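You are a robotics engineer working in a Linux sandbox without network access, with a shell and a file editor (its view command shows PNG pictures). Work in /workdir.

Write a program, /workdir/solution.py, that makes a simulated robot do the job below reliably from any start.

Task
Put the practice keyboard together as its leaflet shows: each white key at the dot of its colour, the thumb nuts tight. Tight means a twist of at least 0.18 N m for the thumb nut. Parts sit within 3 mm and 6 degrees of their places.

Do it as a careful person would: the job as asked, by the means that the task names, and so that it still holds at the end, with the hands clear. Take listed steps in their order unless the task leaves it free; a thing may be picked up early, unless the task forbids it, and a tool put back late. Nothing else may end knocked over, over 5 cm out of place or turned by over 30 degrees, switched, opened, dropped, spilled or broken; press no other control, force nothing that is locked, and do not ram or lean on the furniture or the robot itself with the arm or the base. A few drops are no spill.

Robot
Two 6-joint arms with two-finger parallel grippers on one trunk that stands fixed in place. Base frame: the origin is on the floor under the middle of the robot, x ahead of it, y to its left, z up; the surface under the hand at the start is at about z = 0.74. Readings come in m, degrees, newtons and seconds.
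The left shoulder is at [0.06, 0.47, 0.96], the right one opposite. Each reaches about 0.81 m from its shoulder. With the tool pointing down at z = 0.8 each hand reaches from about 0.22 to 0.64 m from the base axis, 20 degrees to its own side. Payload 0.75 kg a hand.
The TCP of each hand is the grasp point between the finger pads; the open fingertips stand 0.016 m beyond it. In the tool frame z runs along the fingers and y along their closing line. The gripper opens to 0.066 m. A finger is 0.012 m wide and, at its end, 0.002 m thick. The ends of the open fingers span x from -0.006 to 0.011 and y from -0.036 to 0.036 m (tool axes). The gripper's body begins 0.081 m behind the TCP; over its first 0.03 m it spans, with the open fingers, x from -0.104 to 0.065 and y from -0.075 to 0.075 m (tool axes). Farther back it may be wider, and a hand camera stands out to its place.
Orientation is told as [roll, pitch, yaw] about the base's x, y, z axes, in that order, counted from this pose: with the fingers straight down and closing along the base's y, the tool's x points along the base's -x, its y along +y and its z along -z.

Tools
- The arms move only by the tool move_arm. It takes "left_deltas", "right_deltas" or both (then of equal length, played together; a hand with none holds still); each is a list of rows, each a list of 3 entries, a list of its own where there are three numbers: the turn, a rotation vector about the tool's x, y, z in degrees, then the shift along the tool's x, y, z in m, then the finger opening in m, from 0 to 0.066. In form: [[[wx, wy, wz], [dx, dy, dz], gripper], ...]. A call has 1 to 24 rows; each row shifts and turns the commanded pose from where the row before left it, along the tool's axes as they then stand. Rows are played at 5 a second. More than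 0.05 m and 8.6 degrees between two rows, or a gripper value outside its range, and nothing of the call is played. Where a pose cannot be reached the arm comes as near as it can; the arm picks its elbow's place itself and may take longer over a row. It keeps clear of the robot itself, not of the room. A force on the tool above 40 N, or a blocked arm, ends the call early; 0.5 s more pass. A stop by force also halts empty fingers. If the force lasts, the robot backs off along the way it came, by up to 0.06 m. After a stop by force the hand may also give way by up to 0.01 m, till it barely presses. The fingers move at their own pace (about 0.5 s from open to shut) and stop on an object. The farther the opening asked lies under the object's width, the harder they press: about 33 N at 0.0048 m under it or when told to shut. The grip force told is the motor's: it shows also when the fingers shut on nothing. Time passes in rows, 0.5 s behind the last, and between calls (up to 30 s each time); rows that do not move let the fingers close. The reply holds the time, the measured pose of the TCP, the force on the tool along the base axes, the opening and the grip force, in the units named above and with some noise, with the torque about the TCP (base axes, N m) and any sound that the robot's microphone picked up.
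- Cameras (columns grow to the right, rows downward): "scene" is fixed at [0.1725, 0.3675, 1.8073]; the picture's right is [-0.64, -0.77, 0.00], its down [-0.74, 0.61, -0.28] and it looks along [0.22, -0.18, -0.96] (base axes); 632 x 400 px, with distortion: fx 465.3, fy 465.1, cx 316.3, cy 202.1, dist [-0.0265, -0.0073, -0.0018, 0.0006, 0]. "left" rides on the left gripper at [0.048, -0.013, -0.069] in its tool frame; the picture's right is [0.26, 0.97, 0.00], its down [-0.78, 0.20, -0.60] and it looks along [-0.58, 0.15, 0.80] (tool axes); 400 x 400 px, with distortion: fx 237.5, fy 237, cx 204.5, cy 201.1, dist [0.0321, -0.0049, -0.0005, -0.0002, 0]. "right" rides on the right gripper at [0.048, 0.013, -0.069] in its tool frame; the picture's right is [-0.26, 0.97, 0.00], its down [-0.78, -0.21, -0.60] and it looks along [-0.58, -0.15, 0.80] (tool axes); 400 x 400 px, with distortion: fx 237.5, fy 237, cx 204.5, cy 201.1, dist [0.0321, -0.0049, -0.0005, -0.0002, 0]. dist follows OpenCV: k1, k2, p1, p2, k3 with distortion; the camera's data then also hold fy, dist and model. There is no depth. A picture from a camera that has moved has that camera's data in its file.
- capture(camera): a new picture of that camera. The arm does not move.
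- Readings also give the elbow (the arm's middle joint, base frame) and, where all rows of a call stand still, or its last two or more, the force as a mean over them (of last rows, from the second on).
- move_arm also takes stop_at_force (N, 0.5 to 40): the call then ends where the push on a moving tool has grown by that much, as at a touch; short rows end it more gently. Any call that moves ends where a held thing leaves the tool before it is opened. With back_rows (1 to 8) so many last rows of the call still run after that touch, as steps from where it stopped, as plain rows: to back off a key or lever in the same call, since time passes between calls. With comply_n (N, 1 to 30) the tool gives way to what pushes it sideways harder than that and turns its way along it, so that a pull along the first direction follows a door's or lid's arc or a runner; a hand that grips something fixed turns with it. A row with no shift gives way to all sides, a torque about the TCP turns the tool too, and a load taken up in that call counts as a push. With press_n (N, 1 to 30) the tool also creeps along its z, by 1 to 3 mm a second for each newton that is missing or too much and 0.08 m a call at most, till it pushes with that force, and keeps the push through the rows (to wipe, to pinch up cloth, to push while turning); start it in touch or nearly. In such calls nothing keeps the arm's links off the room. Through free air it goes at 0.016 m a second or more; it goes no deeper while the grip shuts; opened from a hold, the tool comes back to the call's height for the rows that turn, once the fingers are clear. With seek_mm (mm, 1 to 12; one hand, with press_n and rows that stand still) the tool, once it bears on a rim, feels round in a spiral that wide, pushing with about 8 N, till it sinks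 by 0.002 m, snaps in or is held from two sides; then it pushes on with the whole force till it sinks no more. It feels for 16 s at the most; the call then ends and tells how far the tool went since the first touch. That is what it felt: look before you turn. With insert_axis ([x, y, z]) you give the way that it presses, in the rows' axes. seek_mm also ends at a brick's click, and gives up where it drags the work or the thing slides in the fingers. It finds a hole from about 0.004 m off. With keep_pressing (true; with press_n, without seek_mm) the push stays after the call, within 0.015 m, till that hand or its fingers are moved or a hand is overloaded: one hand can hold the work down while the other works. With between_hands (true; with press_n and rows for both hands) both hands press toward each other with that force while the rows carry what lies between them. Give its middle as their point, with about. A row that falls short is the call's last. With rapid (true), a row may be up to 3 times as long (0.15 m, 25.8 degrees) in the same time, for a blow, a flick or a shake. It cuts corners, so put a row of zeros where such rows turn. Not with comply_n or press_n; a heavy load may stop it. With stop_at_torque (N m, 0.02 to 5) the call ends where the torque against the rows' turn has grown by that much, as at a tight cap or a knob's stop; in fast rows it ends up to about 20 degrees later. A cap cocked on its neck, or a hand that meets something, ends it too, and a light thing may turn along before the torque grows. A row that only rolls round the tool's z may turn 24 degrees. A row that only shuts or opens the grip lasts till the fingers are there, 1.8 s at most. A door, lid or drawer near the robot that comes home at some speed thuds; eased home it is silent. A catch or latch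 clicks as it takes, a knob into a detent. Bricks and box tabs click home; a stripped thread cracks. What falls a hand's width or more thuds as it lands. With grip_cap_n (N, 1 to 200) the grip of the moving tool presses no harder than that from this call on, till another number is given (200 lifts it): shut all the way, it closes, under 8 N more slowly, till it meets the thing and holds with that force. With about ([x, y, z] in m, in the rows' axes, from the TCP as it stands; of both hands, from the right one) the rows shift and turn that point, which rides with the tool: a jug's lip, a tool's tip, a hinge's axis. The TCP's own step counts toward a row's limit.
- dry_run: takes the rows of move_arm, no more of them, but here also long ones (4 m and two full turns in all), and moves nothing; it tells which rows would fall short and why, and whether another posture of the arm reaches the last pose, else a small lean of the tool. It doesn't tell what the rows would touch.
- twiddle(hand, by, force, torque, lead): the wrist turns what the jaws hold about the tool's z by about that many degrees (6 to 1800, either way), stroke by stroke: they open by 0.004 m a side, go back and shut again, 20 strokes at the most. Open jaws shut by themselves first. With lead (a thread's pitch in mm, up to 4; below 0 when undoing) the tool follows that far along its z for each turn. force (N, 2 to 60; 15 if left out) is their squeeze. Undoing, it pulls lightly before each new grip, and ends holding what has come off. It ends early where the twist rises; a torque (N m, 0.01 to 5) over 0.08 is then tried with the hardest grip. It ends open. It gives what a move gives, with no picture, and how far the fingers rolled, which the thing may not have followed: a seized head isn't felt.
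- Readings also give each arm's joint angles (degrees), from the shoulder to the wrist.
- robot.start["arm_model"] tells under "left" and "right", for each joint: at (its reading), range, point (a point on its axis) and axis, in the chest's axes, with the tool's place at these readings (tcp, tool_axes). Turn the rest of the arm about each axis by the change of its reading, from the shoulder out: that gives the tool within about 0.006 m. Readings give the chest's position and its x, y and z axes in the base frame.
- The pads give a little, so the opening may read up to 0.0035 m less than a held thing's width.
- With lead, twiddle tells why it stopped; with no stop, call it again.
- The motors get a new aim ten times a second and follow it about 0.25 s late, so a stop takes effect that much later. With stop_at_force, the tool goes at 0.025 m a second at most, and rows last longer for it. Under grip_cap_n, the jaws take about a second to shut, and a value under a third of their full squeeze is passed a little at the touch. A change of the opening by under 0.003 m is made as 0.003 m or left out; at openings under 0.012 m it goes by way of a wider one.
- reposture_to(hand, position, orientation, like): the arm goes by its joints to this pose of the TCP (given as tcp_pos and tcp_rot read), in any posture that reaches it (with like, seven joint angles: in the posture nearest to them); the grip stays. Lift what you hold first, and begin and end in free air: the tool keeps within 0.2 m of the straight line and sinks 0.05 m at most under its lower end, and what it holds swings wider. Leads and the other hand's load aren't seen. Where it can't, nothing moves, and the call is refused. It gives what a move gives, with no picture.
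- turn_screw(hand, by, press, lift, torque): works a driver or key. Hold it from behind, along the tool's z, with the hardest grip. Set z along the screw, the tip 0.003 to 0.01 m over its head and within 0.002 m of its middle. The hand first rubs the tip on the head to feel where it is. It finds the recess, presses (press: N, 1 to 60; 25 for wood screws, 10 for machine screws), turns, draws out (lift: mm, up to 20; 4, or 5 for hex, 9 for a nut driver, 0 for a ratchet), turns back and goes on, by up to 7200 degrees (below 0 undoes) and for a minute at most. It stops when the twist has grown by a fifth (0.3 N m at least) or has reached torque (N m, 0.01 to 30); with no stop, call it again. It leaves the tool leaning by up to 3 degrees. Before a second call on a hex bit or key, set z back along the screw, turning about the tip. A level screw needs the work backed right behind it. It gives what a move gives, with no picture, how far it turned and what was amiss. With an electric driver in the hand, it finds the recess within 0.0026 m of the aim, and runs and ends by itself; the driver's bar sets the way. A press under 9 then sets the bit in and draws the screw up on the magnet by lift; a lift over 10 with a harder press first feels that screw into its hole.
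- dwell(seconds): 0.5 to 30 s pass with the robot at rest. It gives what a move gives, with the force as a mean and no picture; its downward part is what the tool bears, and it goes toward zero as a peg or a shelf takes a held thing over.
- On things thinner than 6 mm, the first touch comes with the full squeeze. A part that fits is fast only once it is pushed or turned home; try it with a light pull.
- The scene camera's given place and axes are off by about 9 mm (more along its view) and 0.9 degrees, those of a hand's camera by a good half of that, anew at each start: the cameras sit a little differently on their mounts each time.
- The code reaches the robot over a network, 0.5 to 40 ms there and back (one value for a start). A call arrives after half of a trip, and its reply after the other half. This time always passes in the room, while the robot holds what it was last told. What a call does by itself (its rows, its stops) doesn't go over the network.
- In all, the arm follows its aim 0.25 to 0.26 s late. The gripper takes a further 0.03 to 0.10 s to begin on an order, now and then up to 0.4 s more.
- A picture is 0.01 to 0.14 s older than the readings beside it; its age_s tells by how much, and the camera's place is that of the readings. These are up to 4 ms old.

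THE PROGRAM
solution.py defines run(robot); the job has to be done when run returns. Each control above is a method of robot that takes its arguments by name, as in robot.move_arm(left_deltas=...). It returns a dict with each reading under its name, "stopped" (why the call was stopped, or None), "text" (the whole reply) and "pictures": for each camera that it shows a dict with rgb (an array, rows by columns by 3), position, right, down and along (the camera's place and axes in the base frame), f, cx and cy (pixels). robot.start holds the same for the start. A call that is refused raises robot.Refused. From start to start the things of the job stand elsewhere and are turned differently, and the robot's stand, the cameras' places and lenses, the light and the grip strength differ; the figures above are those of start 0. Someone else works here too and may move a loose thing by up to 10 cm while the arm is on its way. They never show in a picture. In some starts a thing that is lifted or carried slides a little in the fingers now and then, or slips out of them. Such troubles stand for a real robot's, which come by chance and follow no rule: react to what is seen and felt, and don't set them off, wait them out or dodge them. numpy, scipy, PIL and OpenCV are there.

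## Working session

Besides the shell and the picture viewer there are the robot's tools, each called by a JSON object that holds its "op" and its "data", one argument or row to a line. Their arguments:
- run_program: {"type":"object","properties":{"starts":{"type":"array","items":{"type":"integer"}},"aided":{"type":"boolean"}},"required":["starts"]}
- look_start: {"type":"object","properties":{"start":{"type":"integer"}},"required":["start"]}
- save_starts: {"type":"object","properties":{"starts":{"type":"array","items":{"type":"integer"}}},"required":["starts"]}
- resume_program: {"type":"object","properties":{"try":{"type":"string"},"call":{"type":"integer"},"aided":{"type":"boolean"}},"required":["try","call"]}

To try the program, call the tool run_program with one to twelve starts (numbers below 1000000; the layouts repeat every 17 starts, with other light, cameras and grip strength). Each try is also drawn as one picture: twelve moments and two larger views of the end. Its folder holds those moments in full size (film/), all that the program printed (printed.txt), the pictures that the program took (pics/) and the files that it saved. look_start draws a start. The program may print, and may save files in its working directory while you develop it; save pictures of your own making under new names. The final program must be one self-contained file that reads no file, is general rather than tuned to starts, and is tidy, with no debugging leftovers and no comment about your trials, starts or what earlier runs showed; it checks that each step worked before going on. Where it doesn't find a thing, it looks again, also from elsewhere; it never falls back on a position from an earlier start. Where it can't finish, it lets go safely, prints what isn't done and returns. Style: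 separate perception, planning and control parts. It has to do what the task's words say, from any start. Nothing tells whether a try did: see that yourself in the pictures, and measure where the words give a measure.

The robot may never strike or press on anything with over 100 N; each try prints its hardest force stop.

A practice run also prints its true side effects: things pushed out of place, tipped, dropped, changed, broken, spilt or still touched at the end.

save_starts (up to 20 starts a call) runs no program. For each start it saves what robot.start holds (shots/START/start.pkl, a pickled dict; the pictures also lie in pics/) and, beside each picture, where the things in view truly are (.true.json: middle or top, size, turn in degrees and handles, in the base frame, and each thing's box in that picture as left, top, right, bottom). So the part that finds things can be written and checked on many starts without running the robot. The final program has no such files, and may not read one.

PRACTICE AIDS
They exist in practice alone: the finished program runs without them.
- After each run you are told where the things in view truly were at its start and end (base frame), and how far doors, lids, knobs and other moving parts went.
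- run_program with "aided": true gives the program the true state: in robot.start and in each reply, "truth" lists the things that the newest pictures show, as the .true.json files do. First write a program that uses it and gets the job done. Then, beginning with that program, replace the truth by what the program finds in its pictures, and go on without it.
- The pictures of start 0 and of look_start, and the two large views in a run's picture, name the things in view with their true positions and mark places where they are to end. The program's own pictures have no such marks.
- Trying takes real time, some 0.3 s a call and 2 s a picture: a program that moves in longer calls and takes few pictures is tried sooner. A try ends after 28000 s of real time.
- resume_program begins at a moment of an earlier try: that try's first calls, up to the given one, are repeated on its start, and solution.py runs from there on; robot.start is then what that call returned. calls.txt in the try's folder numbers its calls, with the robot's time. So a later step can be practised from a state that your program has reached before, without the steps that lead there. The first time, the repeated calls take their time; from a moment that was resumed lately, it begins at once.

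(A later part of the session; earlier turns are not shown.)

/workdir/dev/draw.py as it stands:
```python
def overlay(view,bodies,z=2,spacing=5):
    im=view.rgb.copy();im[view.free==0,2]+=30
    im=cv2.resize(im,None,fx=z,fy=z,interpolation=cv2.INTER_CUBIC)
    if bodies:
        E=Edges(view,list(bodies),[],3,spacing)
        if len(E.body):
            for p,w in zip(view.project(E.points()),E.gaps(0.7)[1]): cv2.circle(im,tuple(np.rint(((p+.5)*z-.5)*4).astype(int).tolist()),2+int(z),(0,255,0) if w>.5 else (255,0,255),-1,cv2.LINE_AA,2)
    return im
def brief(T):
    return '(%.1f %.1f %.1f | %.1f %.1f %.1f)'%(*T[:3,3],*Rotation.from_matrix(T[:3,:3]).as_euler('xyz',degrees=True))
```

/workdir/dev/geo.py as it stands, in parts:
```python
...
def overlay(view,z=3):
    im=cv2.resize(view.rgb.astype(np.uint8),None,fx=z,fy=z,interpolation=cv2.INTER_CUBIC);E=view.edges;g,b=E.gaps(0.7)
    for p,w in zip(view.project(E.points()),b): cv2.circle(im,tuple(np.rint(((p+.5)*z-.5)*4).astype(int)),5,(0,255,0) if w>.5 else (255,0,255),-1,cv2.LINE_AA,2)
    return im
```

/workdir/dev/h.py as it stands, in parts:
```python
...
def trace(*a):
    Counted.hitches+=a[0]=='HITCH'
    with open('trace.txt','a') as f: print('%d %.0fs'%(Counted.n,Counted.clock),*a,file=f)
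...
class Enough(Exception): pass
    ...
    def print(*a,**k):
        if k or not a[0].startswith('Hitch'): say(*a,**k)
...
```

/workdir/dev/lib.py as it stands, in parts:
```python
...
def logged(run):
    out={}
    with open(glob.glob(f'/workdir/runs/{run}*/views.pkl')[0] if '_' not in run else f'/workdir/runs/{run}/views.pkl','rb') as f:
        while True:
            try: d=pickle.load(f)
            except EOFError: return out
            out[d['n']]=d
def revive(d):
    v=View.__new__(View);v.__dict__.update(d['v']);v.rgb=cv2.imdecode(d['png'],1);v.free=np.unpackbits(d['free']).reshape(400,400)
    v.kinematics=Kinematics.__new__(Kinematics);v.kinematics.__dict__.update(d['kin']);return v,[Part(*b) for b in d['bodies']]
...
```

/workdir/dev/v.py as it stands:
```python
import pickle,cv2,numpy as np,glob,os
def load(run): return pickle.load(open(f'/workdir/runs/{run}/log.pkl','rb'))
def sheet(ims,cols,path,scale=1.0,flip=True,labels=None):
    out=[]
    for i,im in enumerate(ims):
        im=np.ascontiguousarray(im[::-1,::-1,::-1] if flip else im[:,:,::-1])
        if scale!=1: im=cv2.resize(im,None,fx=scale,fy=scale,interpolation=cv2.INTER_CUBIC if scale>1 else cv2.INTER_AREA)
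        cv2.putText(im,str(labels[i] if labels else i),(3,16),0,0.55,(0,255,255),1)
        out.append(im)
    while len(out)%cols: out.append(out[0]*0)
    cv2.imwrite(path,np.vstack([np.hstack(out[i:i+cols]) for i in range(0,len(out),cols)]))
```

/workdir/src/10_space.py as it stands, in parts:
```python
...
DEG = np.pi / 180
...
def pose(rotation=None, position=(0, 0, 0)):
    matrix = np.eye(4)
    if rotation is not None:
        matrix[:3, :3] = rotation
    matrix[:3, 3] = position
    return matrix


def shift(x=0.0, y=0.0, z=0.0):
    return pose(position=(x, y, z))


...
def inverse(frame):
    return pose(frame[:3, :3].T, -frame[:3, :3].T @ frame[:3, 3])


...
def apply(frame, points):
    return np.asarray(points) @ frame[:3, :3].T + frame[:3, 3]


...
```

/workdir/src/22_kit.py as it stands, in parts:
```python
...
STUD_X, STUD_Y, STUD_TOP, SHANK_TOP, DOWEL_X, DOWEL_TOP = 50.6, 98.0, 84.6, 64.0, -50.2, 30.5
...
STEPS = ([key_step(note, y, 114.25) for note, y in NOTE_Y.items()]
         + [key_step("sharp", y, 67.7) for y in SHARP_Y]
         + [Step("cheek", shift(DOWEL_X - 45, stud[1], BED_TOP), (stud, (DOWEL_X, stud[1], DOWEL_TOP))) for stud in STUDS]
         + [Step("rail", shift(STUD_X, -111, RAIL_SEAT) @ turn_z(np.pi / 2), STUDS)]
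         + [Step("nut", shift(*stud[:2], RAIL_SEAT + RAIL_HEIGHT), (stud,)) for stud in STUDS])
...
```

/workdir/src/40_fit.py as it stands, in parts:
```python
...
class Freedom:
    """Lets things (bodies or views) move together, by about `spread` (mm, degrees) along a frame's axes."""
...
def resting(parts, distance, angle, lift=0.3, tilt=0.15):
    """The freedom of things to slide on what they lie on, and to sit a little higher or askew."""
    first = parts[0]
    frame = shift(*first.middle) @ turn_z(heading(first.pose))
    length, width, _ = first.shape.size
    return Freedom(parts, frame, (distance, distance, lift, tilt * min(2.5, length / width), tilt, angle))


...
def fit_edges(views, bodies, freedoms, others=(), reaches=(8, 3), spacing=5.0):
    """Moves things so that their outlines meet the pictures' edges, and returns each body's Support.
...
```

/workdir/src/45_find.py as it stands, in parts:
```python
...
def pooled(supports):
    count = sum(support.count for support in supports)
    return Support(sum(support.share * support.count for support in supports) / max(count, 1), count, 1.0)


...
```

View /workdir/pics/a.png

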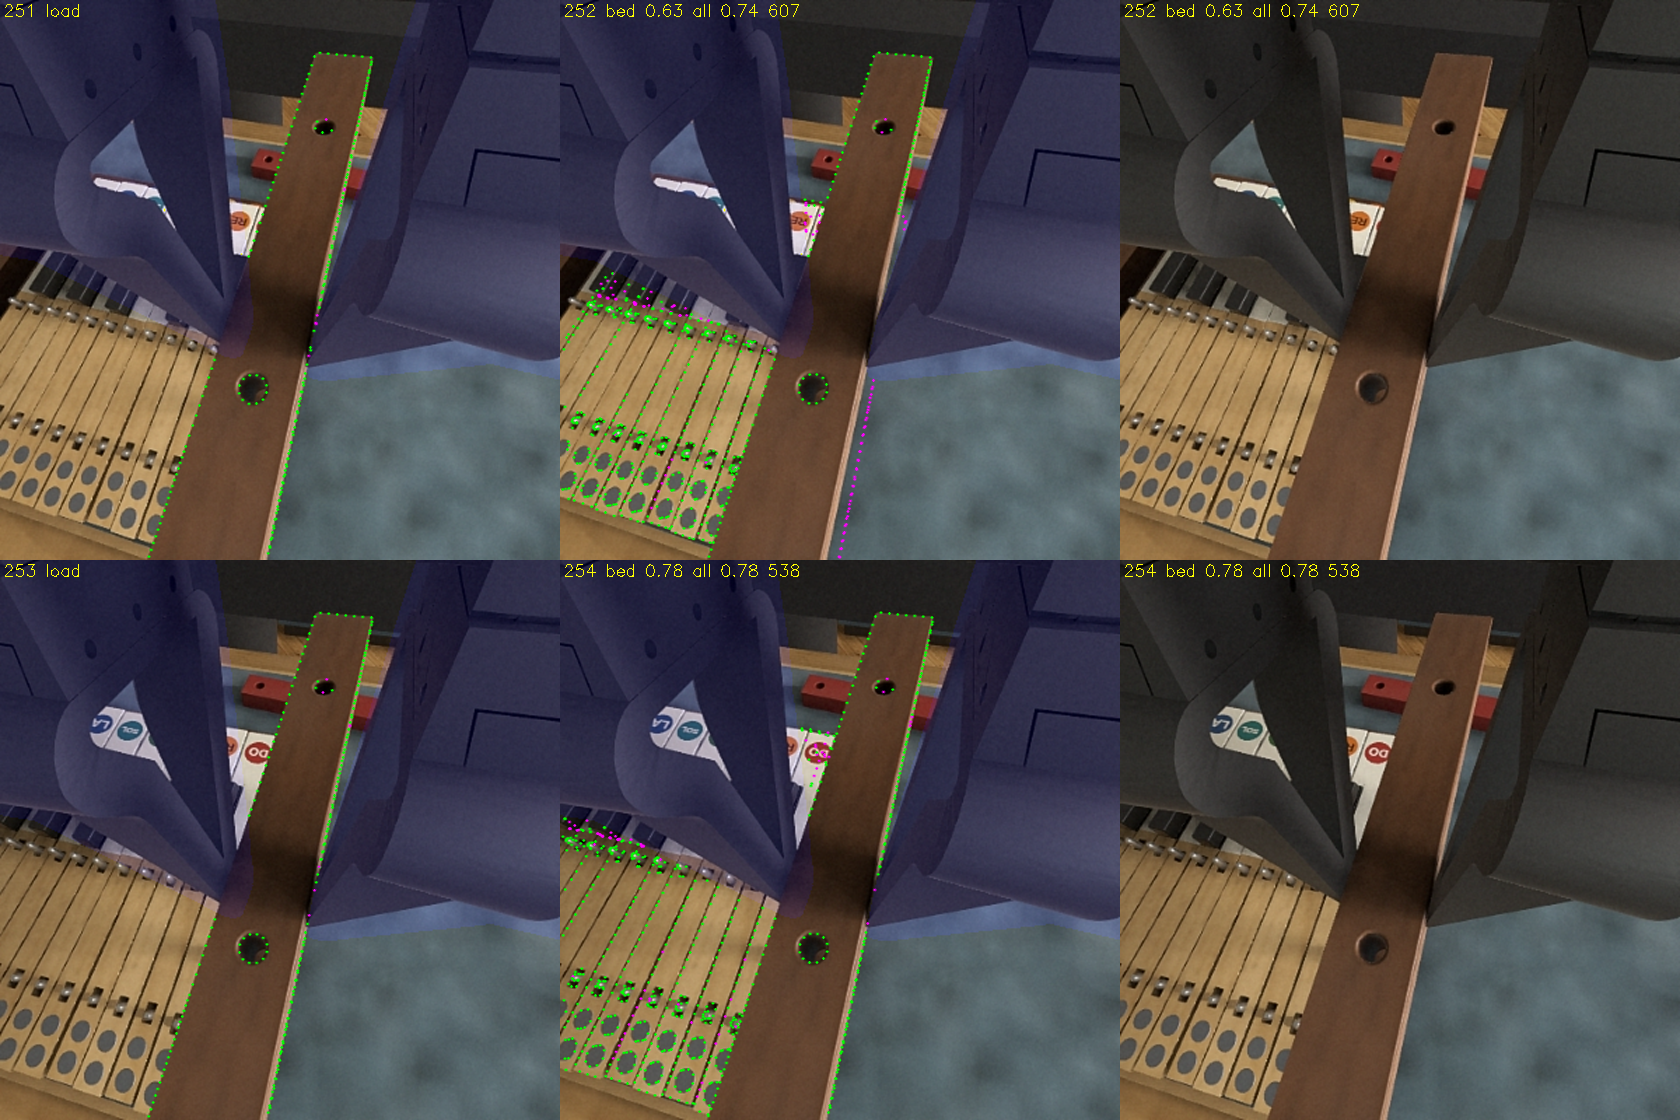

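```bash
cd /workdir; grep -E "calibrated|refined|check_bed" runs/035_start222/trace.txt | cut -c1-330; grep -E " bed 0" runs/035_start222/trace.txt | awk 'NR%4==1' | head -24 | cut -c1-130; cd dev; python3 - <<'E'
from lib import *
L=logged('035_start222')
v,B=revive(L[254]);a=overlay(v,B,4,6)[600:1600,0:900]
v,B=revive(L[254]);b=overlay(v,B[:2],4,3)[600:1600,0:900]
sheet([a,b],2,'/workdir/pics/a.png',labels=['a','b'])
E
```

```text
47 72s calibrated right 10 [-0.15  0.12 -0.37  2.22  3.61  2.01  0.02 -0.07 -0.05  0.19  0.95  0.5   0.35  0.03  0.24] [0.79 0.83 0.89]
65 114s calibrated left 9 [ -0.34  -1.26   1.88  -1.31  -1.22  -1.72   0.65  -0.2   -0.12   1.18   8.63 -10.8   -0.16   0.56   0.16] [1.03 1.08 1.16]
65 114s refined [array([  0.02,  -0.85,   1.23,  -1.5 ,  -0.9 ,  -0.98,   0.05,  -0.28,  -0.01,   1.2 ,   9.3 , -10.81,  -0.  ,   0.4 ,   0.15]), array([-1.06, -0.  , -0.27,  2.26,  3.59,  1.8 , -0.11, -0.13, -0.06, -0.23,  1.62,  1.11,  0.51, -0.02,  0.19])] [0.94 1.19 0.95 0.17 0.22 0.1 ]
165 294s v43 check_bed True (424.7 92.7 749.8 | 0.0 -0.0 -0.5)
391 671s v129 check_bed True (422.6 97.8 749.8 | 0.0 -0.0 -0.0)
634 1119s v210 check_bed True (425.0 98.4 749.8 | 0.0 -0.0 -0.0)
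709 1273s v243 check_bed True (423.0 100.9 749.8 | -0.0 -0.0 -0.2)
771 1390s v273 check_bed True (423.9 101.1 749.8 | -0.0 -0.0 -0.3)
914 1647s v326 check_bed True (423.7 98.4 749.8 | -0.0 -0.0 -0.8)
975 1763s v356 check_bed True (423.9 98.4 749.8 | -0.0 -0.0 -0.8)
1036 1880s v386 check_bed True (424.1 98.1 749.8 | -0.0 -0.0 -0.8)
1057 1926s v392 check_bed True (420.5 92.8 749.8 | 0.0 -0.0 -0.7)
1152 2092s v433 check_bed True (420.9 94.7 749.8 | 0.0 -0.0 -1.1)
78 162s v5 bed 0.83 all 0.83 553 load 0.89 [ 1.2 -1.9  1.3  0.2 -0.1 -0.1]
104 202s v18 bed 0.58 all 0.58 340 load 0.70 [-1.5 -1.9  1.5 -0.4 -0.2 -0.1]
133 247s v31 bed 0.78 all 0.78 570 load 0.62 [-0.7 -0.8  1.6 -0.3 -0.1 -0.1]
232 430s v61 bed 0.78 all 0.78 494 load 0.61 [ 0.1 -1.1  2.  -0.3  0.2  0.1]
259 467s v74 bed 0.69 all 0.69 319 load 0.68 [-0.  -0.2  1.3 -0.1 -0.   0.1]
286 510s v87 bed 0.58 all 0.58 300 load 0.85 [-1.2  0.2 -1.1  0.4 -0.2  0. ]
314 553s v100 bed 0.54 all 0.54 189 load 0.69 [-1.  -0.9  0.6 -0.1 -0.2 -0.1]
341 591s v113 bed 0.68 all 0.68 384 load 0.64 [-0.  -1.2  0.3 -0.3  0.1 -0.3]
429 748s v141 bed 0.81 all 0.81 230 load 0.72 [-1.3 -0.5  0.9 -0.2 -0.1 -0.2]
479 842s v158 bed 0.76 all 0.76 240 load 0.61 [-0.8 -0.1  1.3 -0.2  0.   0. ]
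506 887s v171 bed 0.52 all 0.52 357 load 0.75 [ 1.3  0.1 -1.8  0.2  0.2 -0.3]
584 1030s v194 bed 0.82 all 0.82 106 load 0.73 [-2.1 -0.   0.2 -0.  -0.4  0. ]
674 1202s v222 bed 0.54 all 0.72 424 load 0.82 [ 0.3 -0.5  0.1 -0.   0.2  0.4]
686 1225s v230 bed 0.43 all 0.69 505 load 0.84 [ 1.7 -0.5  1.4 -0.4 -0.  -0.2]
698 1248s v238 bed 0.54 all 0.74 525 load 0.83 [ 1.  -0.3  1.8 -0.5  0.  -0.2]
738 1322s v254 bed 0.78 all 0.78 538 load 0.84 [ 2.  -0.3  2.5 -0.5 -0.2 -0.3]
750 1345s v262 bed 0.79 all 0.78 573 load 0.85 [ 0.8 -0.5  1.8 -0.6 -0.3 -0.3]
762 1368s v270 bed 0.77 all 0.77 567 load 0.86 [ 0.3 -0.6  2.  -0.6 -0.4 -0.3]
802 1444s v286 bed 0.77 all 0.69 333 load 0.85 [ 0.4 -1.6  1.3  0.2  0.6  0.1]
884 1589s v309 bed 0.69 all 0.74 498 load 0.84 [ 2.3 -0.2  1.2 -0.2  0.4 -0.4]
896 1611s v317 bed 0.69 all 0.74 505 load 0.83 [ 1.5  0.   1.  -0.2  0.2 -0.4]
908 1633s v325 bed 0.70 all 0.74 501 load 0.85 [ 0.8  0.   1.2 -0.3  0.  -0.2]
948 1707s v341 bed 0.48 all 0.54 469 load 0.81 [-0.9 -0.6  0.8 -0.  -0.5  0.5]
960 1730s v349 bed 0.45 all 0.52 465 load 0.84 [-0.4 -0.3  0.6  0.2 -0.5  0.3]
```

View /workdir/pics/a.png

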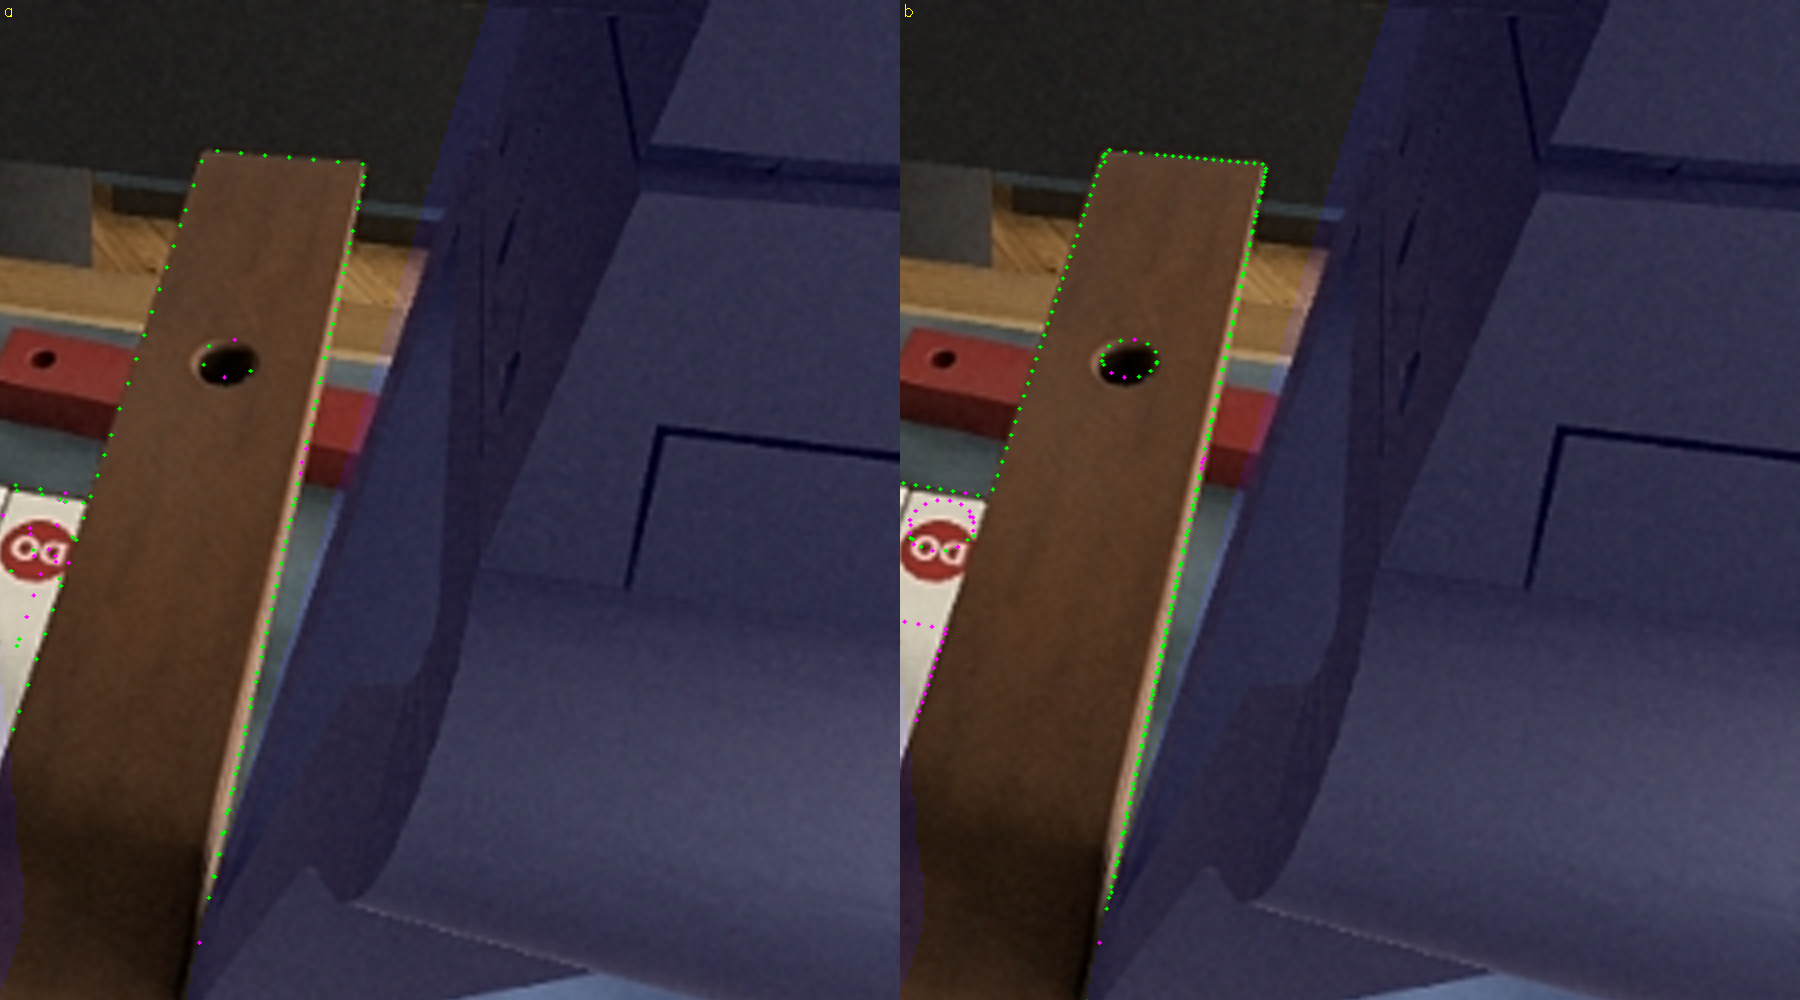

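```bash
cd /workdir; cat > dev/h1.py <<'E'
import glob,re,ast,numpy as np,sys
np.set_printoptions(precision=1,suppress=True,linewidth=200)
for f in sorted(glob.glob('/workdir/runs/%s_start*/trace.txt'%sys.argv[2])):
    cur=None;out=[]
    for l in open(f):
        w=l.split()
        if len(w)>2 and w[2]=='STEP': cur=dict(name=w[3],arm=w[5],g=l[l.index('('):].strip(),h=[]);out.append(cur)
        elif len(w)>2 and w[2]=='holes': cur['h'].append(ast.literal_eval(l[l.index('[['):l.index(']]')+2])[0])
    s=''
    for c in out:
        if c['name']==sys.argv[1] and c['h']:
            h=np.array(c['h']);inn=h[h[:,2]<-4];first=np.argmax(h[:,2]<-4) if len(inn) else len(h)
            g=c['g'].strip('()').replace('|','').split()
            s+=' | %s x%.0f %s/%s n%d %s'%(c['arm'][0],float(g[0]),g[4][:-2],g[5][:-2],(first+1)//2,inn[0,:2] if len(inn) else 'FAIL')
    print(f.split('/')[-2][2:].replace('start',''),s[:210])
E
python3 dev/h1.py cheek '03[345]'
```

```text
3_102  | l x127 0/-0 n1 [-0.4  0.4] | l x121 -24/-0 n1 [-0.5 -0.3]
3_104  | l x121 -24/-0 n1 [-1.3  0.2] | r x119 -35/-0 n1 [-0.3 -0.5]
3_105  | l x121 -24/-0 n1 [-0.1  1. ] | r x161 12/180 n1 [-1.6 -0.4]
3_106  | l x121 -24/-0 n1 [-1.   0.4] | r x124 -12/-0 n1 [-1.1  0.5]
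3_108  | l x121 -24/-0 n1 [0.2 1.6] | r x124 -12/-0 n1 [1.  0.8]
3_109 
3_110  | l x121 -24/-0 n1 [-0.1  1.4] | r x121 -24/-0 n1 [-0.2  0.4]
3_111  | l x121 -24/-0 n1 [-5.6 -0.4] | l x124 -12/-0 n1 [-1.4  0.2] | r x124 -12/-0 n1 [-1.3 -0.1]
3_115  | l x121 -24/-0 n1 [0.2 1.4] | l x124 -12/-0 n2 [-1.5 -0.8] | r x119 -35/-0 n1 [-0.5 -0. ]
3_116  | l x121 -24/-0 n1 [-0.2  2.4] | r x158 24/180 n1 [-1.7 -1.1]
3_117  | l x121 -24/-0 n1 [-0.7  0.1] | l x119 -35/-0 n1 [-0.7  1.4]
3_120  | l x121 -24/-0 n1 [-1.4 -0. ] | l x119 -35/-0 n1 [-0.8  1.6]
4_204  | l x127 0/-0 n1 [0.6 0.5] | l x124 -12/-0 n1 [-0.8  0.3]
4_206  | l x121 -24/-0 n1 [-1.   1.1] | r x119 -35/-0 n1 [-0.2  0.7]
4_208  | l x121 -24/-0 n2 [-0.6  0.8] | r x124 -12/-0 n1 [-1.   0.4]
4_209 
4_211  | l x121 -24/-0 n1 [-0.6 -0.9] | r x121 -24/-0 n1 [-0.7  0.3]
4_212  | l x121 -24/-0 n1 [0.2 1.4] | r x121 -24/-0 n1 [ 0.5 -0.1]
4_214  | l x127 0/-0 n1 [-0.1  1.9] | r x121 -24/-0 n1 [-2.1  0.5]
4_215  | l x121 -24/-0 n1 [-0.3  0.2] | r x121 -24/-0 n1 [-0.6  0.3]
4_216  | l x127 0/-0 n1 [ 0.3 -0.2] | r x121 -24/-0 n1 [ 1.3 -0.4]
4_217  | l x121 -24/-0 n1 [-0.6 -0.4] | r x119 -35/-0 n1 [-0.5  0.2]
4_218  | l x121 -24/-0 n1 [-0.6  1.5] | r x124 -12/-0 n1 [0.  0.3]
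4_220  | l x121 -24/-0 n1 [-0.5  0.7] | r x124 -12/-0 n1 [-1.2  0.2]
5_221  | l x121 -24/-0 n1 [-1.1  0.8] | l x119 -35/-0 n1 [-0.7  0.2]
5_222  | l x119 -35/-0 n5 FAIL | l x124 -12/-0 n5 FAIL | l x164 0/180 n1 [ 0.1 -0. ] | l x119 -35/-0 n5 FAIL | l x121 -24/-0 n5 FAIL | l x119 -35/-0 n5 FAIL | l x121 -24/-0 n1 [ 4.1 -0.2]
5_223  | l x121 -24/-0 n1 [-0.9  0.8] | r x119 -35/-0 n1 [0.4 0.4]
5_224  | l x121 -24/-0 n1 [-1.  1.] | r x161 12/180 n1 [ 0.2 -0.1]
5_225  | l x121 -24/-0 n1 [-0.7  0.5] | r x124 -12/-0 n1 [-0.4 -0.2]
5_226  | l x127 0/-0 n1 [-1.2 -0.7] | l x119 -35/-0 n1 [-0.9  1. ]
5_227  | l x121 -24/-0 n1 [0.1 0.4] | r x124 -12/-0 n1 [-1.3 -0.5]
5_228  | l x121 -24/-0 n1 [-1.5  1. ] | r x124 -12/-0 n1 [-0.7  0.1]
5_229  | l x121 -24/-0 n1 [-1.5  1.8] | r x121 -24/-0 n1 [-0.8  0.5]
5_230  | l x121 -24/-0 n1 [-0.1  1.3] | r x124 -12/-0 n1 [-0.3  0.6]
5_232  | l x121 -24/-0 n1 [0.4 1.8] | r x121 -24/-0 n1 [-0.6 -0.1]
5_235  | l x121 -24/-0 n1 [-0.8  0.2] | r x124 -12/-0 n1 [-0.4 -0.1]
```

```bash
cd /workdir; sed -n 100,340p src/40_fit.py | grep -v '^$'
```

```text
def first_hits(view, bodies, pixels):
    """What should be seen at these pixels: distance, shade, body (-1 for none), solid, face and material."""
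    rays = view.rays(pixels)
    distance, shade = np.full(len(rays), np.inf), np.zeros(len(rays))
    found = np.tile([-1, -1, -1, MATERIAL["anything"]], (len(rays), 1))
    for index, body in enumerate(bodies):
        reach, solid, face = body.shape.cast(apply(inverse(body.pose), view.pose[:3, 3]), rays @ body.pose[:3, :3])
        nearer = reach < distance
        if nearer.any():
            solid, face = solid[nearer], face[nearer]
            distance[nearer], shade[nearer] = reach[nearer], 1 - np.abs(body.pose[2, face])
            found[nearer] = np.c_[np.full(len(solid), index), solid, face, body.shape.material[solid]]
    return (distance, shade, *found.T)
class Edges:
    """The outline points of some bodies that a view should show, and the colour steps found near each."""
    def __init__(self, view, bodies, others, reach, spacing=5.0):
        self.view, self.bodies = view, bodies
        columns = zip(*(self._outline(index, spacing) for index in range(len(bodies))))
        self.body, self.solid, self.line, self.local, self.pixel, self.normal = map(np.concatenate, columns)
        self.offset = self.merit = np.zeros((0, 1))
        if len(self.body):
            self._keep_visible(bodies + others)
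        if len(self.body):
            self._find_steps(reach)
            # The points of one straight edge err together, so a long edge counts little more than a short one.
            bearing = np.int64(np.arctan2(*self.normal.T) % (2 * np.pi) / (np.pi / 2))
            _, edge, length = np.unique(np.c_[self.body, self.line, bearing] @ (10 ** 6, 5, 1), False, True, True)
            self.weight = 1.5 / (1 + length[edge] / 4)
    def _outline(self, index, spacing):
        body, view = self.bodies[index], self.view
        shape, eye = body.shape, apply(inverse(body.pose), view.pose[:3, 3])
        local, limb = shape.edge_point.copy(), shape.edge_radius != 0
        local[limb] += shape.edge_radius[limb, None] * unit(np.cross(shape.edge_step[limb], local[limb] - eye))
        pixel = view.project(apply(body.pose, local))
        along = view.project(apply(body.pose, local + 0.1 * shape.edge_step)) - pixel
        stride = np.clip(np.rint(0.1 * spacing / (np.linalg.norm(along, axis=1) + 1e-6)), 1, 99).astype(int)
        keep = view.shows(pixel) & (shape.edge_rank % stride == 0)
        normal = unit(along[keep]) @ np.array([[0.0, 1.0], [-1.0, 0.0]])
        return np.full(keep.sum(), index), shape.edge_solid[keep], shape.edge_line[keep], local[keep], pixel[keep], normal
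    def points(self):
        frames = np.array([body.pose for body in self.bodies])[self.body]
        return np.einsum("nij,nj->ni", frames[:, :3, :3], self.local) + frames[:, :3, 3]
    def _keep_visible(self, bodies):
        depth = np.linalg.norm(self.points() - self.view.pose[:3, 3], axis=1)
        probes = np.concatenate([self.pixel - 0.8 * self.normal, self.pixel + 0.8 * self.normal])
        hits = first_hits(self.view, bodies, probes)
        distance, shade, body, solid, face, material = (column.reshape(2, -1) for column in hits)
        close = np.abs(distance - depth) < 0.6 + 0.012 * depth
        own = (body == self.body) & (solid == self.solid)
        hidden = (distance < depth) & ~close & ~own
        distinct = (material[0] != material[1]) | ((face[0] != face[1]) & ~np.isin(material[0], SHINY))
        inside = body == self.body
        keep = (own & (close | ~inside[::-1])).any(0) & ~hidden.any(0) & distinct
        # A crease right beside the silhouette can't be told from it.
        crease = np.flatnonzero(keep & inside.all(0) & (face[0] != face[1]))
        if len(crease):
            probes = np.concatenate([self.pixel[crease] + k * self.normal[crease] for k in (-3.5, 3.5)])
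            keep[crease] = (first_hits(self.view, self.bodies, probes)[2].reshape(2, -1) == self.body[crease]).all(0)
        self.sides, self.shades = material.T, shade.T
        for name in ("body", "solid", "line", "local", "pixel", "normal", "sides", "shades"):
            setattr(self, name, getattr(self, name)[keep])
    def _find_steps(self, reach, count=4):
        """Keeps the likeliest colour steps across each outline point: their offsets and how well they fit."""
        offsets = np.arange(-reach - 2, reach + 2.1, 0.5)
        line = self.pixel[:, None] + offsets[:, None] * self.normal[:, None]
        along = self.normal[:, None, ::-1] * (1, -1)
        profile = sum(self.view.colours(line + k * along) for k in (-1.2, 0, 1.2)) / 3
        slope = np.linalg.norm(profile[:, 5:-1] + profile[:, 4:-2] - profile[:, 2:-4] - profile[:, 1:-5], axis=2)
        before, here, after = slope[:, :-2], slope[:, 1:-1], slope[:, 2:]
        peak = (here > before) & (here >= after) & self.view.shows(line[:, 4:-4])
        place = offsets[4:-4] + 0.25 * (after - before) / np.maximum(2 * here - before - after, 1e-6)
        tints = tint(profile)
        first, second = tints[:, 1:-7], tints[:, 7:-1]
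        mean, spread = expected_tint(self.sides[:, :, None], self.shades[:, :, None])
        spread = spread + (0.15, 0.04, 0.05)
        blur = 0.25 * np.abs(second - first)
        misfit = (((first - mean[:, 0]) / (spread[:, 0] + blur)) ** 2
                  + ((second - mean[:, 1]) / (spread[:, 1] + blur)) ** 2).sum(2)
        wanted = mean[:, 1] - mean[:, 0]
        leeway = 0.6 * np.hypot(spread[:, 0], spread[:, 1]) + 0.2 * np.abs(wanted)
        misfit += (((second - first - 0.8 * wanted) / leeway) ** 2).sum(2)
        merit = peak * here ** 2 / (here ** 2 + 14.0 ** 2) / (1 + (misfit / 9) ** 3)
        best = np.argsort(-merit, axis=1)[:, :count]
        self.offset, self.merit = np.take_along_axis(place, best, 1), np.take_along_axis(merit, best, 1)
        self.offset[self.merit == 0] = 0
    def gaps(self, width):
        """How far each point is from the steps near it, and the belief that one of them is its own."""
        moved = ((self.view.project(self.points()) - self.pixel) * self.normal).sum(1)
        gap = self.offset - moved[:, None]
        weight = self.merit * np.exp(-0.5 * (gap / width) ** 2)
        total = weight.sum(1)
        return (weight * gap).sum(1) / (total + 1e-12), total / (total + 0.08)
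    def gradients(self):
        """The change of each point's offset in pixels per millimetre that it moves."""
        local = apply(inverse(self.view.pose), self.points())
        flat = self.normal * self.view.focal / local[:, 2:]
        return np.c_[flat, -(flat * local[:, :2]).sum(1) / local[:, 2]] @ self.view.pose[:3, :3].T
    def crosswise(self):
        """Which of the points tell where their body is along its length."""
        lengthwise = np.array([body.pose[:3, 0] for body in self.bodies])[self.body]
        return np.abs((unit(self.gradients()) * lengthwise).sum(1)) > 0.5
class Freedom:
    """Lets things (bodies or views) move together, by about `spread` (mm, degrees) along a frame's axes."""
    def __init__(self, members, frame, spread):
        self.members, self.frame = members, frame.copy()
        self.spread = np.array(spread, float) * (1, 1, 1, DEG, DEG, DEG)
        self.moved, self.doubt = np.zeros(6), self.spread.copy()
    def slopes(self, edges, points, gradients):
        sign = np.array([(body in self.members) - (edges.view in self.members) for body in edges.bodies])[edges.body]
        if not sign.any():
            return None
        pull = gradients @ self.frame[:3, :3] * sign[:, None]
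        return np.c_[pull, np.cross(apply(inverse(self.frame), points), pull)]
    def move(self, twist):
        self.moved += twist
        motion = self.frame @ from_twist(twist) @ inverse(self.frame)
        for member in self.members:
            member.pose = rigid(motion @ member.pose)
def slack(view, distance=1.2, angle=0.35):
    """The freedom of a hand's camera to be a little off the place that its arm's joints give."""
    freedom = Freedom([view], view.kinematics.camera(view.joints), [distance] * 3 + [angle] * 3)
    freedom.moved = to_twist(inverse(freedom.frame) @ view.pose)
    return freedom
def resting(parts, distance, angle, lift=0.3, tilt=0.15):
    """The freedom of things to slide on what they lie on, and to sit a little higher or askew."""
    first = parts[0]
    frame = shift(*first.middle) @ turn_z(heading(first.pose))
    length, width, _ = first.shape.size
    return Freedom(parts, frame, (distance, distance, lift, tilt * min(2.5, length / width), tilt, angle))
def in_hand(part, tool, looseness):
    """The freedom of a part to slide and swivel between the pads, which keep it in their middle and square to them."""
    pad = tool @ shift(PAD_MIDDLE, 0, 10)
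    freedom = Freedom([part], pad, (looseness, 0.8, looseness, 0.4, 2.5 * looseness, 0.7))
    held = inverse(pad) @ part.pose
    across = held[:3, np.abs(held[1, :3]).argmax()]
    across = across * np.sign(across[1])
    if across[1] > 0.99:
        middle = apply(held, (0, 0, part.shape.high[0, 2] / 2))
        freedom.moved[1::2] = middle @ across, across[2], -across[0]
    return freedom
class Calibration:
    """The freedom of an arm's errors, which move all of its views."""
    def __init__(self, kinematics, views):
        self.kinematics, self.spread, self.moved = kinematics, kinematics.ERROR_SPREAD, kinematics.errors
        self.effects = {view: self._effects(view.joints) for view in views if view.kinematics is kinematics}
    def _effects(self, joints):
        back, columns = inverse(self.kinematics.camera(joints)), []
        for nudge in 0.01 * np.eye(len(self.spread)):
            self.kinematics.errors += nudge
            columns.append(to_twist(back @ self.kinematics.camera(joints)) / 0.01)
            self.kinematics.errors -= nudge
        return np.column_stack(columns)
    def slopes(self, edges, points, gradients):
        if edges.view not in self.effects:
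            return None
        return slack(edges.view).slopes(edges, points, gradients) @ self.effects[edges.view]
    def move(self, step):
        offsets = {view: inverse(self.kinematics.camera(view.joints)) @ view.pose for view in self.effects}
        self.kinematics.errors += step
        for view, offset in offsets.items():
            view.pose = rigid(self.kinematics.camera(view.joints) @ offset)
def improve(outlines, freedoms, width):
    """One Gauss-Newton step of all freedoms toward the colour steps."""
    stiffness = 1 / np.concatenate([freedom.spread for freedom in freedoms]) ** 2
    columns = np.split(np.arange(len(stiffness)), np.cumsum([len(freedom.spread) for freedom in freedoms])[:-1])
    matrix, pull = np.diag(stiffness), -stiffness * np.concatenate([freedom.moved for freedom in freedoms])
    for edges in outlines:
        gap, belief = edges.gaps(width)
        points, gradients = edges.points(), edges.gradients()
        blocks = [(own, freedom.slopes(edges, points, gradients)) for own, freedom in zip(columns, freedoms)]
        blocks = [block for block in blocks if block[1] is not None]
        if blocks:
            used, slopes = (np.hstack(column) for column in zip(*blocks))
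            weighted = slopes.T * (belief * edges.weight / (1.5 * width) ** 2)
            matrix[np.ix_(used, used)] += weighted @ slopes
            pull[used] += weighted @ gap
    doubt = np.linalg.inv(matrix)
    for own, freedom in zip(columns, freedoms):
        freedom.move(doubt[own] @ pull)
        freedom.doubt = np.sqrt(doubt[own, own])
class Support(collections.namedtuple("Support", "share count crosswise")):
    """The share of a body's visible outline that was found, its number of points, and the share of those across the body."""
    @property
    def rating(self):
        return self.share * self.count / (self.count + 4) * min(1.0, 0.3 + self.crosswise)
def fit_edges(views, bodies, freedoms, others=(), reaches=(8, 3), spacing=5.0):
    """Moves things so that their outlines meet the pictures' edges, and returns each body's Support.
    The `others` only hide what is behind them.
    """
    outlines = []
    for reach in reaches:
        outlines = [Edges(view, list(bodies), list(others), reach, spacing) for view in views]
        outlines = [edges for edges in outlines if len(edges.body)]
        if outlines and freedoms:
            for width in np.geomspace(reach / 2, max(0.6, reach / 8), 5):
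                improve(outlines, freedoms, width)
    found = np.vstack([np.zeros((0, 3))] + [np.c_[edges.body, edges.gaps(0.7)[1], edges.crosswise()] for edges in outlines])
    supports = {}
    for index, body in enumerate(bodies):
        _, belief, crosswise = found[found[:, 0] == index].T
        supports[body] = Support(belief.sum() / max(len(belief), 1), len(belief), (belief @ crosswise + 1.8) / (crosswise.sum() + 3))
    return supports
```

```bash
cd /workdir/dev; cat > c2.py <<'E'
from lib import *
run=sys.argv[1];L=logged(run)
def hole(B,y): return (apply(inverse(B[0].pose)@B[1].pose,(145.8,0,0))-(STUD_X,y,STUD_TOP)).round(1)
for n in map(int,sys.argv[2:]):
    v,B=revive(L[n]);y=STUD_Y*np.sign(apply(inverse(B[0].pose),B[1].middle)[1]);print(n,L[n]['tag'],hole(B,y))
    p0=B[1].pose.copy()
    s=fit_edges([v],[B[1]],[Freedom([B[1]],B[1].pose@shift(145,0,36),(9,9,9,5,5,5))],reaches=(3,3,3),spacing=3)[B[1]];print('  free part',round(s.share,2),brief(shift(-145,0,-36)@inverse(p0)@B[1].pose@shift(145,0,36)),hole(B,y));B[1].pose=p0
    print('  stand-ins',[(inverse(B[0].pose@st.seat)@p.pose)[0,3].round(1).item() for st,p in zip(STEPS,B[2:])])
    v0=v.pose.copy()
    for dx in (0,-4,4):
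        for st,p in zip(STEPS,B[2:]): p.pose=B[0].pose@st.seat
        v.pose=shift(dx)@v0;B[1].pose=shift(dx)@p0
        f=Freedom([v,B[1]],B[1].pose@shift(145),(9,9,9,3,3,3))
        s=pooled(fit_edges([v],[B[0]]+B[2:],[f],[B[1]],reaches=(5,3,3),spacing=4).values());print('  free bed',dx,round(s.share,2),(f.moved/[1,1,1,DEG,DEG,DEG]).round(1),(f.doubt/[1,1,1,DEG,DEG,DEG]).round(1),hole(B,y))
E
grep -E " bed 0|holes" ../runs/035_start222/trace.txt | awk '($1>=938 && $1<=946)||($1>=1075 && $1<=1098)' | cut -c1-100; python3 c2.py 035_start222 254 256 339 403
```

```text
940 1694s v335 bed 0.52 all 0.54 559 load 0.76 [ 0.1  1.1  0.1  0.1 -0.3  0.2]
942 1696s v337 bed 0.42 all 0.52 464 load 0.84 [-0.8  0.3  0.9  0.1 -0.3  0.3]
942 1696s   holes [[-0.9, 0.5, 6.1], [-0.9, 0.8, 59.7]] [-0.2, -2.3, 3.9]
946 1706s v339 bed 0.43 all 0.51 419 load 0.83 [-1.1 -0.5  1.1 -0.1 -0.4  0.6]
946 1706s   holes [[1.1, -0.7, 4.1], [1.2, -0.4, 53.8]] [-5.6, 8.0, 0.5]
1075 1959s v400 bed 0.51 all 0.55 542 load 0.83 [-0.1  0.4 -2.3 -0.4 -0.2 -0.1]
1077 1962s v402 bed 0.44 all 0.51 510 load 0.83 [-0.   1.2 -2.8 -0.2 -0.1 -0.2]
1077 1962s   holes [[-0.2, 0.1, 8.0], [-0.2, 0.2, 62.3]] [1.4, -1.7, 2.2]
1080 1969s v404 bed 0.44 all 0.51 443 load 0.85 [-0.6  0.5 -2.8 -0.4  0.  -0.1]
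1080 1969s   holes [[4.1, -0.2, -5.5], [4.6, -0.4, 38.2]] [4.1, -6.2, -1.5]
1082 1971s v406 bed 0.47 all 0.52 488 load 0.85 [-0.8  0.7 -1.6 -0.2 -0.1 -0.3]
1082 1971s   holes [[3.0, 0.9, 2.4], [3.0, 1.6, 55.2]] [-10.3, 13.3, -2.7]
1085 1978s v408 bed 0.48 all 0.54 445 load 0.84 [-0.2  0.5 -1.8 -0.3 -0.  -0.4]
1085 1978s   holes [[3.4, 0.1, -7.1], [3.5, -0.3, 45.6]] [13.3, -14.6, 0.6]
1092 1993s v410 bed 0.32 all 0.45 285 load 0.64 [-0.2  0.6 -1.5 -0.2 -0.  -0.3]
1092 1993s   holes [[4.5, 1.6, -62.8], [4.5, -0.1, -9.9]] [-5.3, 11.1, -1.6]
1095 2001s v412 bed 0.32 all 0.49 279 load 0.68 [-0.1  0.5 -1.5 -0.2  0.  -0.1]
1095 2001s   holes [[4.5, 1.1, -61.3], [4.5, 0.3, -8.4]] [-4.5, 10.0, 1.1]
1098 2008s v414 bed 0.34 all 0.52 271 load 0.50 [-0.   0.3 -1.7 -0.2  0.1 -0.1]
1098 2008s   holes [[-1.7, 0.4, -62.7], [-1.7, -0.3, -11.3]] [2.7, -2.7, 3.1]
254 bed 0.78 all 0.78 538 load 0.84 [ 2.  -0.3  2.5 -0.5 -0.2 -0.3] [0.9 0.8 6.6]
  free part 0.88 (-0.4 -1.0 -3.4 | 1.3 1.3 -0.3) [-0.3  0.7  3.1]
  stand-ins [-0.0, -0.8, -0.5, 0.5, 0.5, 0.0, -0.1, 0.3, 0.0, 1.3, 0.2, -0.6]
  free bed 0 0.74 [ 2.5 -0.9  0.4  0.9  1.9 -0.5] [0.3 0.1 0.5 0.2 0.2 0.1] [ 3.4 -0.1  6.9]
  free bed -4 0.54 [-1.   0.1  0.2  0.4 -0.7 -0. ] [0.3 0.2 0.4 0.2 0.2 0.1] [-4.1  0.9  6.8]
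  free bed 4 0.56 [ 1.5  1.   1.9  0.4  1.1 -1.2] [0.4 0.2 0.5 0.2 0.2 0.1] [6.3 1.7 8.5]
256 bed 0.49 all 0.71 596 load 0.84 [ 1.5 -0.5  2.1 -0.6 -0.3 -0.3] [ 1.5 -0.6  1.8]
  free part 0.88 (-0.1 -0.1 -0.7 | -0.4 0.3 -0.2) [ 1.2 -1.   1.1]
  stand-ins [-0.0, -0.8, -0.6, 0.4, 0.5, -0.1, -0.0, 0.3, -0.1, 1.2, 0.3, -0.8]
  free bed 0 0.7 [ 3.6 -1.1  0.7  1.   2.5 -0.9] [0.3 0.1 0.4 0.2 0.2 0.1] [ 5.1 -1.8  2.5]
  free bed -4 0.55 [ 2.1  0.5  4.8  1.6  1.2 -0.7] [0.3 0.2 0.5 0.2 0.2 0.1] [-0.4 -0.1  6.6]
  free bed 4 0.58 [-1.5  1.2  4.8  1.1  0.1 -0.4] [0.3 0.2 0.5 0.2 0.2 0.1] [3.9 0.6 6.6]
339 bed 0.43 all 0.51 419 load 0.83 [-1.1 -0.5  1.1 -0.1 -0.4  0.6] [ 1.1 -0.7  4.1]
  free part 0.84 (-0.1 -0.2 -0.9 | -0.0 0.4 0.1) [ 0.8 -0.9  3.2]
  stand-ins [0.0, 0.0, 0.6, 0.2, 0.7, -0.8, -0.8, -0.0, -0.0, -0.3, 0.0, -0.2, -0.0]
  free bed 0 0.51 [-0.7 -0.8 -2.3  1.1  0.2 -0.9] [0.3 0.2 0.4 0.3 0.2 0.1] [ 0.4 -1.5  1.8]
  free bed -4 0.47 [-5.   0.4  2.4 -0.5 -2.9 -1.2] [0.3 0.3 0.5 0.3 0.2 0.1] [-8.  -0.2  6.2]
  free bed 4 0.48 [-2.1  1.1  3.4 -1.4 -0.2 -0.8] [0.3 0.3 0.5 0.3 0.2 0.1] [2.9 0.5 7.3]Traceback (most recent call last):
  File "/workdir/dev/c2.py", line 5, in <module>
    v,B=revive(L[n]);y=STUD_Y*np.sign(apply(inverse(B[0].pose),B[1].middle)[1]);print(n,L[n]['tag'],hole(B,y))
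                                                               ~^^^
IndexError: list index out of range
```

```bash
cd /workdir/dev; cat > c3.py <<'E'
from lib import *
import re
def hole(B,y): return (apply(inverse(B[0].pose)@B[1].pose,(145.8,0,0))-(STUD_X,y,STUD_TOP)).round(1)
for f in sorted(glob.glob('/workdir/runs/%s_start*'%sys.argv[1])):
    run=f.split('/')[-1];L=logged(run);last=99
    for n,d in L.items():
        if d['tag'].startswith('bed ') and d['bodies'][1][0]=='cheek':
            v,B=revive(d);y=STUD_Y*np.sign(apply(inverse(B[0].pose),B[1].middle)[1]);h=hole(B,y)
            if -12<h[2]<-4 and last>-4:
                for st,p in zip(STEPS,B[2:]): p.pose=B[0].pose@st.seat
                fr=Freedom([v,B[1]],B[1].pose@shift(145),(9,9,9,3,3,3))
                s=pooled(fit_edges([v],[B[0]]+B[2:],[fr]+[resting([c],0.7,0.4,lift=0.3,tilt=0.4) for c in B[2:]],[B[1]],reaches=(5,3,3),spacing=4).values())
                print(run[-3:],n,d['tag'][:21],h,'free',round(s.share,2),(fr.moved/[1,1,1,DEG,DEG,DEG]).round(1),hole(B,y))
            last=h[2]
E
python3 c3.py 035
```

```text
221 248 bed 0.77 all 0.87 455 [-1.1  0.8 -6.8] free 0.87 [-0.5  0.2  0.5  0.2 -0.3  0.2] [-1.6  1.  -6.3]
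221 268 bed 0.67 all 0.80 500 [-0.7  0.2 -7.8] free 0.78 [ 0.4 -0.2 -0.6  0.4  0.2  0.2] [-0.3 -0.1 -8.5]
222 286 bed 0.77 all 0.69 333 [ 0.1 -0.  -8.3] free 0.69 [-0.1 -0.6  0.6  0.8 -0.3 -0.1] [-0.  -0.6 -7.6]
222 404 bed 0.44 all 0.51 443 [ 4.1 -0.2 -5.5] free 0.52 [-0.   0.5  1.5 -0.9 -0.1  0.2] [ 3.9  0.3 -4. ]
222 408 bed 0.48 all 0.54 445 [ 3.4  0.1 -7.1] free 0.56 [-0.6  0.2  2.9 -1.2 -0.3 -0.2] [ 2.8  0.3 -4.2]
223 203 bed 0.81 all 0.87 568 [ -0.9   0.8 -10. ] free 0.87 [ 0.2  0.   0.3  0.1  0.1 -0.1] [-0.7  0.8 -9.7]
223 224 bed 0.83 all 0.86 513 [ 0.4  0.4 -9.8] free 0.86 [ 0.3 -0.1 -0.3  0.2  0.1  0.1] [  0.7   0.4 -10.1]
224 191 bed 0.82 all 0.88 419 [-1.   1.  -9.5] free 0.89 [ 0.1  0.   0.   0.   0.  -0. ] [-0.9  1.1 -9.5]
224 204 bed 0.83 all 0.80 316 [ 0.2 -0.1 -9.3] free 0.78 [ 0.9 -0.5 -0.4  0.6  0.7  0.3] [ 1.1 -0.6 -9.8]
225 187 bed 0.81 all 0.87 500 [-0.7  0.5 -8.2] free 0.87 [-0.2  0.  -0.3 -0.2  0.   0.1] [-0.9  0.5 -8.6]
225 200 bed 0.80 all 0.87 640 [-0.4 -0.2 -8. ] free 0.87 [-0.1  0.  -0.   0.  -0.  -0. ] [-0.5 -0.2 -8. ]
226 264 bed 0.75 all 0.73 634 [-1.2 -0.7 -8.9] free 0.76 [ 0.  -0.1  0.9  0.5 -0.1 -0. ] [-1.2 -0.9 -8. ]
226 285 bed 0.74 all 0.83 616 [-0.9  1.  -9.5] free 0.83 [ 0.3  0.  -0.7  0.3  0.2  0. ] [ -0.6   1.  -10.2]
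227 179 bed 0.79 all 0.87 479 [ 0.1  0.4 -7.9] free 0.88 [ 0.5  0.  -0.2 -0.1  0.3 -0.1] [ 0.6  0.4 -8.2]
227 192 bed 0.76 all 0.86 676 [-1.3 -0.5 -9.3] free 0.87 [-0.1  0.   0.2 -0.1 -0.   0. ] [-1.4 -0.5 -9.1]
228 187 bed 0.79 all 0.85 505 [-1.5  1.  -9.6] free 0.86 [ 0.1 -0.  -0.3 -0.1  0.   0. ] [ -1.4   1.  -10. ]
228 207 bed 0.83 all 0.80 482 [-0.7  0.1 -7.6] free 0.78 [-0.3  0.1 -0.3  0.1 -0.1 -0.1] [-0.9  0.2 -7.9]
229 186 bed 0.76 all 0.83 590 [-1.5  1.8 -8.7] free 0.84 [ 0.2  0.1 -0.   0.   0.  -0.1] [-1.3  1.9 -8.7]
229 199 bed 0.81 all 0.86 525 [-0.8  0.5 -8.8] free 0.86 [ 0.3  0.3  0.2 -0.3  0.1  0.1] [-0.6  0.7 -8.6]
230 236 bed 0.71 all 0.88 442 [-0.1  1.3 -7.8] free 0.88 [ 0.3 -0.6  0.2  0.3  0.1 -0.1] [ 0.1  0.7 -7.6]
230 249 bed 0.85 all 0.87 623 [-0.3  0.6 -5.8] free 0.87 [-0.3  0.   0.3 -0.1 -0.2 -0.1] [-0.6  0.7 -5.5]
232 189 bed 0.70 all 0.87 452 [ 0.4  1.8 -5.1] free 0.87 [ 0.1 -0.1 -0.3 -0.1  0.   0. ] [ 0.6  1.6 -5.4]
232 206 bed 0.84 all 0.85 543 [-0.6 -0.1 -9. ] free 0.84 [-0.1 -0.  -0.2  0.1  0.  -0. ] [-0.7 -0.1 -9.2]
235 199 bed 0.80 all 0.85 560 [-0.8  0.2 -9.5] free 0.85 [ 0.   0.4 -0.6 -0.3  0.1  0. ] [ -0.8   0.6 -10.2]
235 212 bed 0.77 all 0.85 561 [-0.4 -0.1 -7.7] free 0.85 [-0.1  0.1  0.1 -0.1 -0.  -0.1] [-0.5  0.  -7.6]
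```

```bash
cd /workdir/dev; python3 - <<'E'
from lib import *
L=logged('035_start222')
v,B=revive(L[256]);a=overlay(v,B,4,4);print(a.shape)
v,B=revive(L[339]);b=overlay(v,B,2.4,4)
sheet([a[640:1600,0:960],b],2,'/workdir/pics/a.png',labels=['256','339'])
E
```

```text
(1600, 1600, 3)
```

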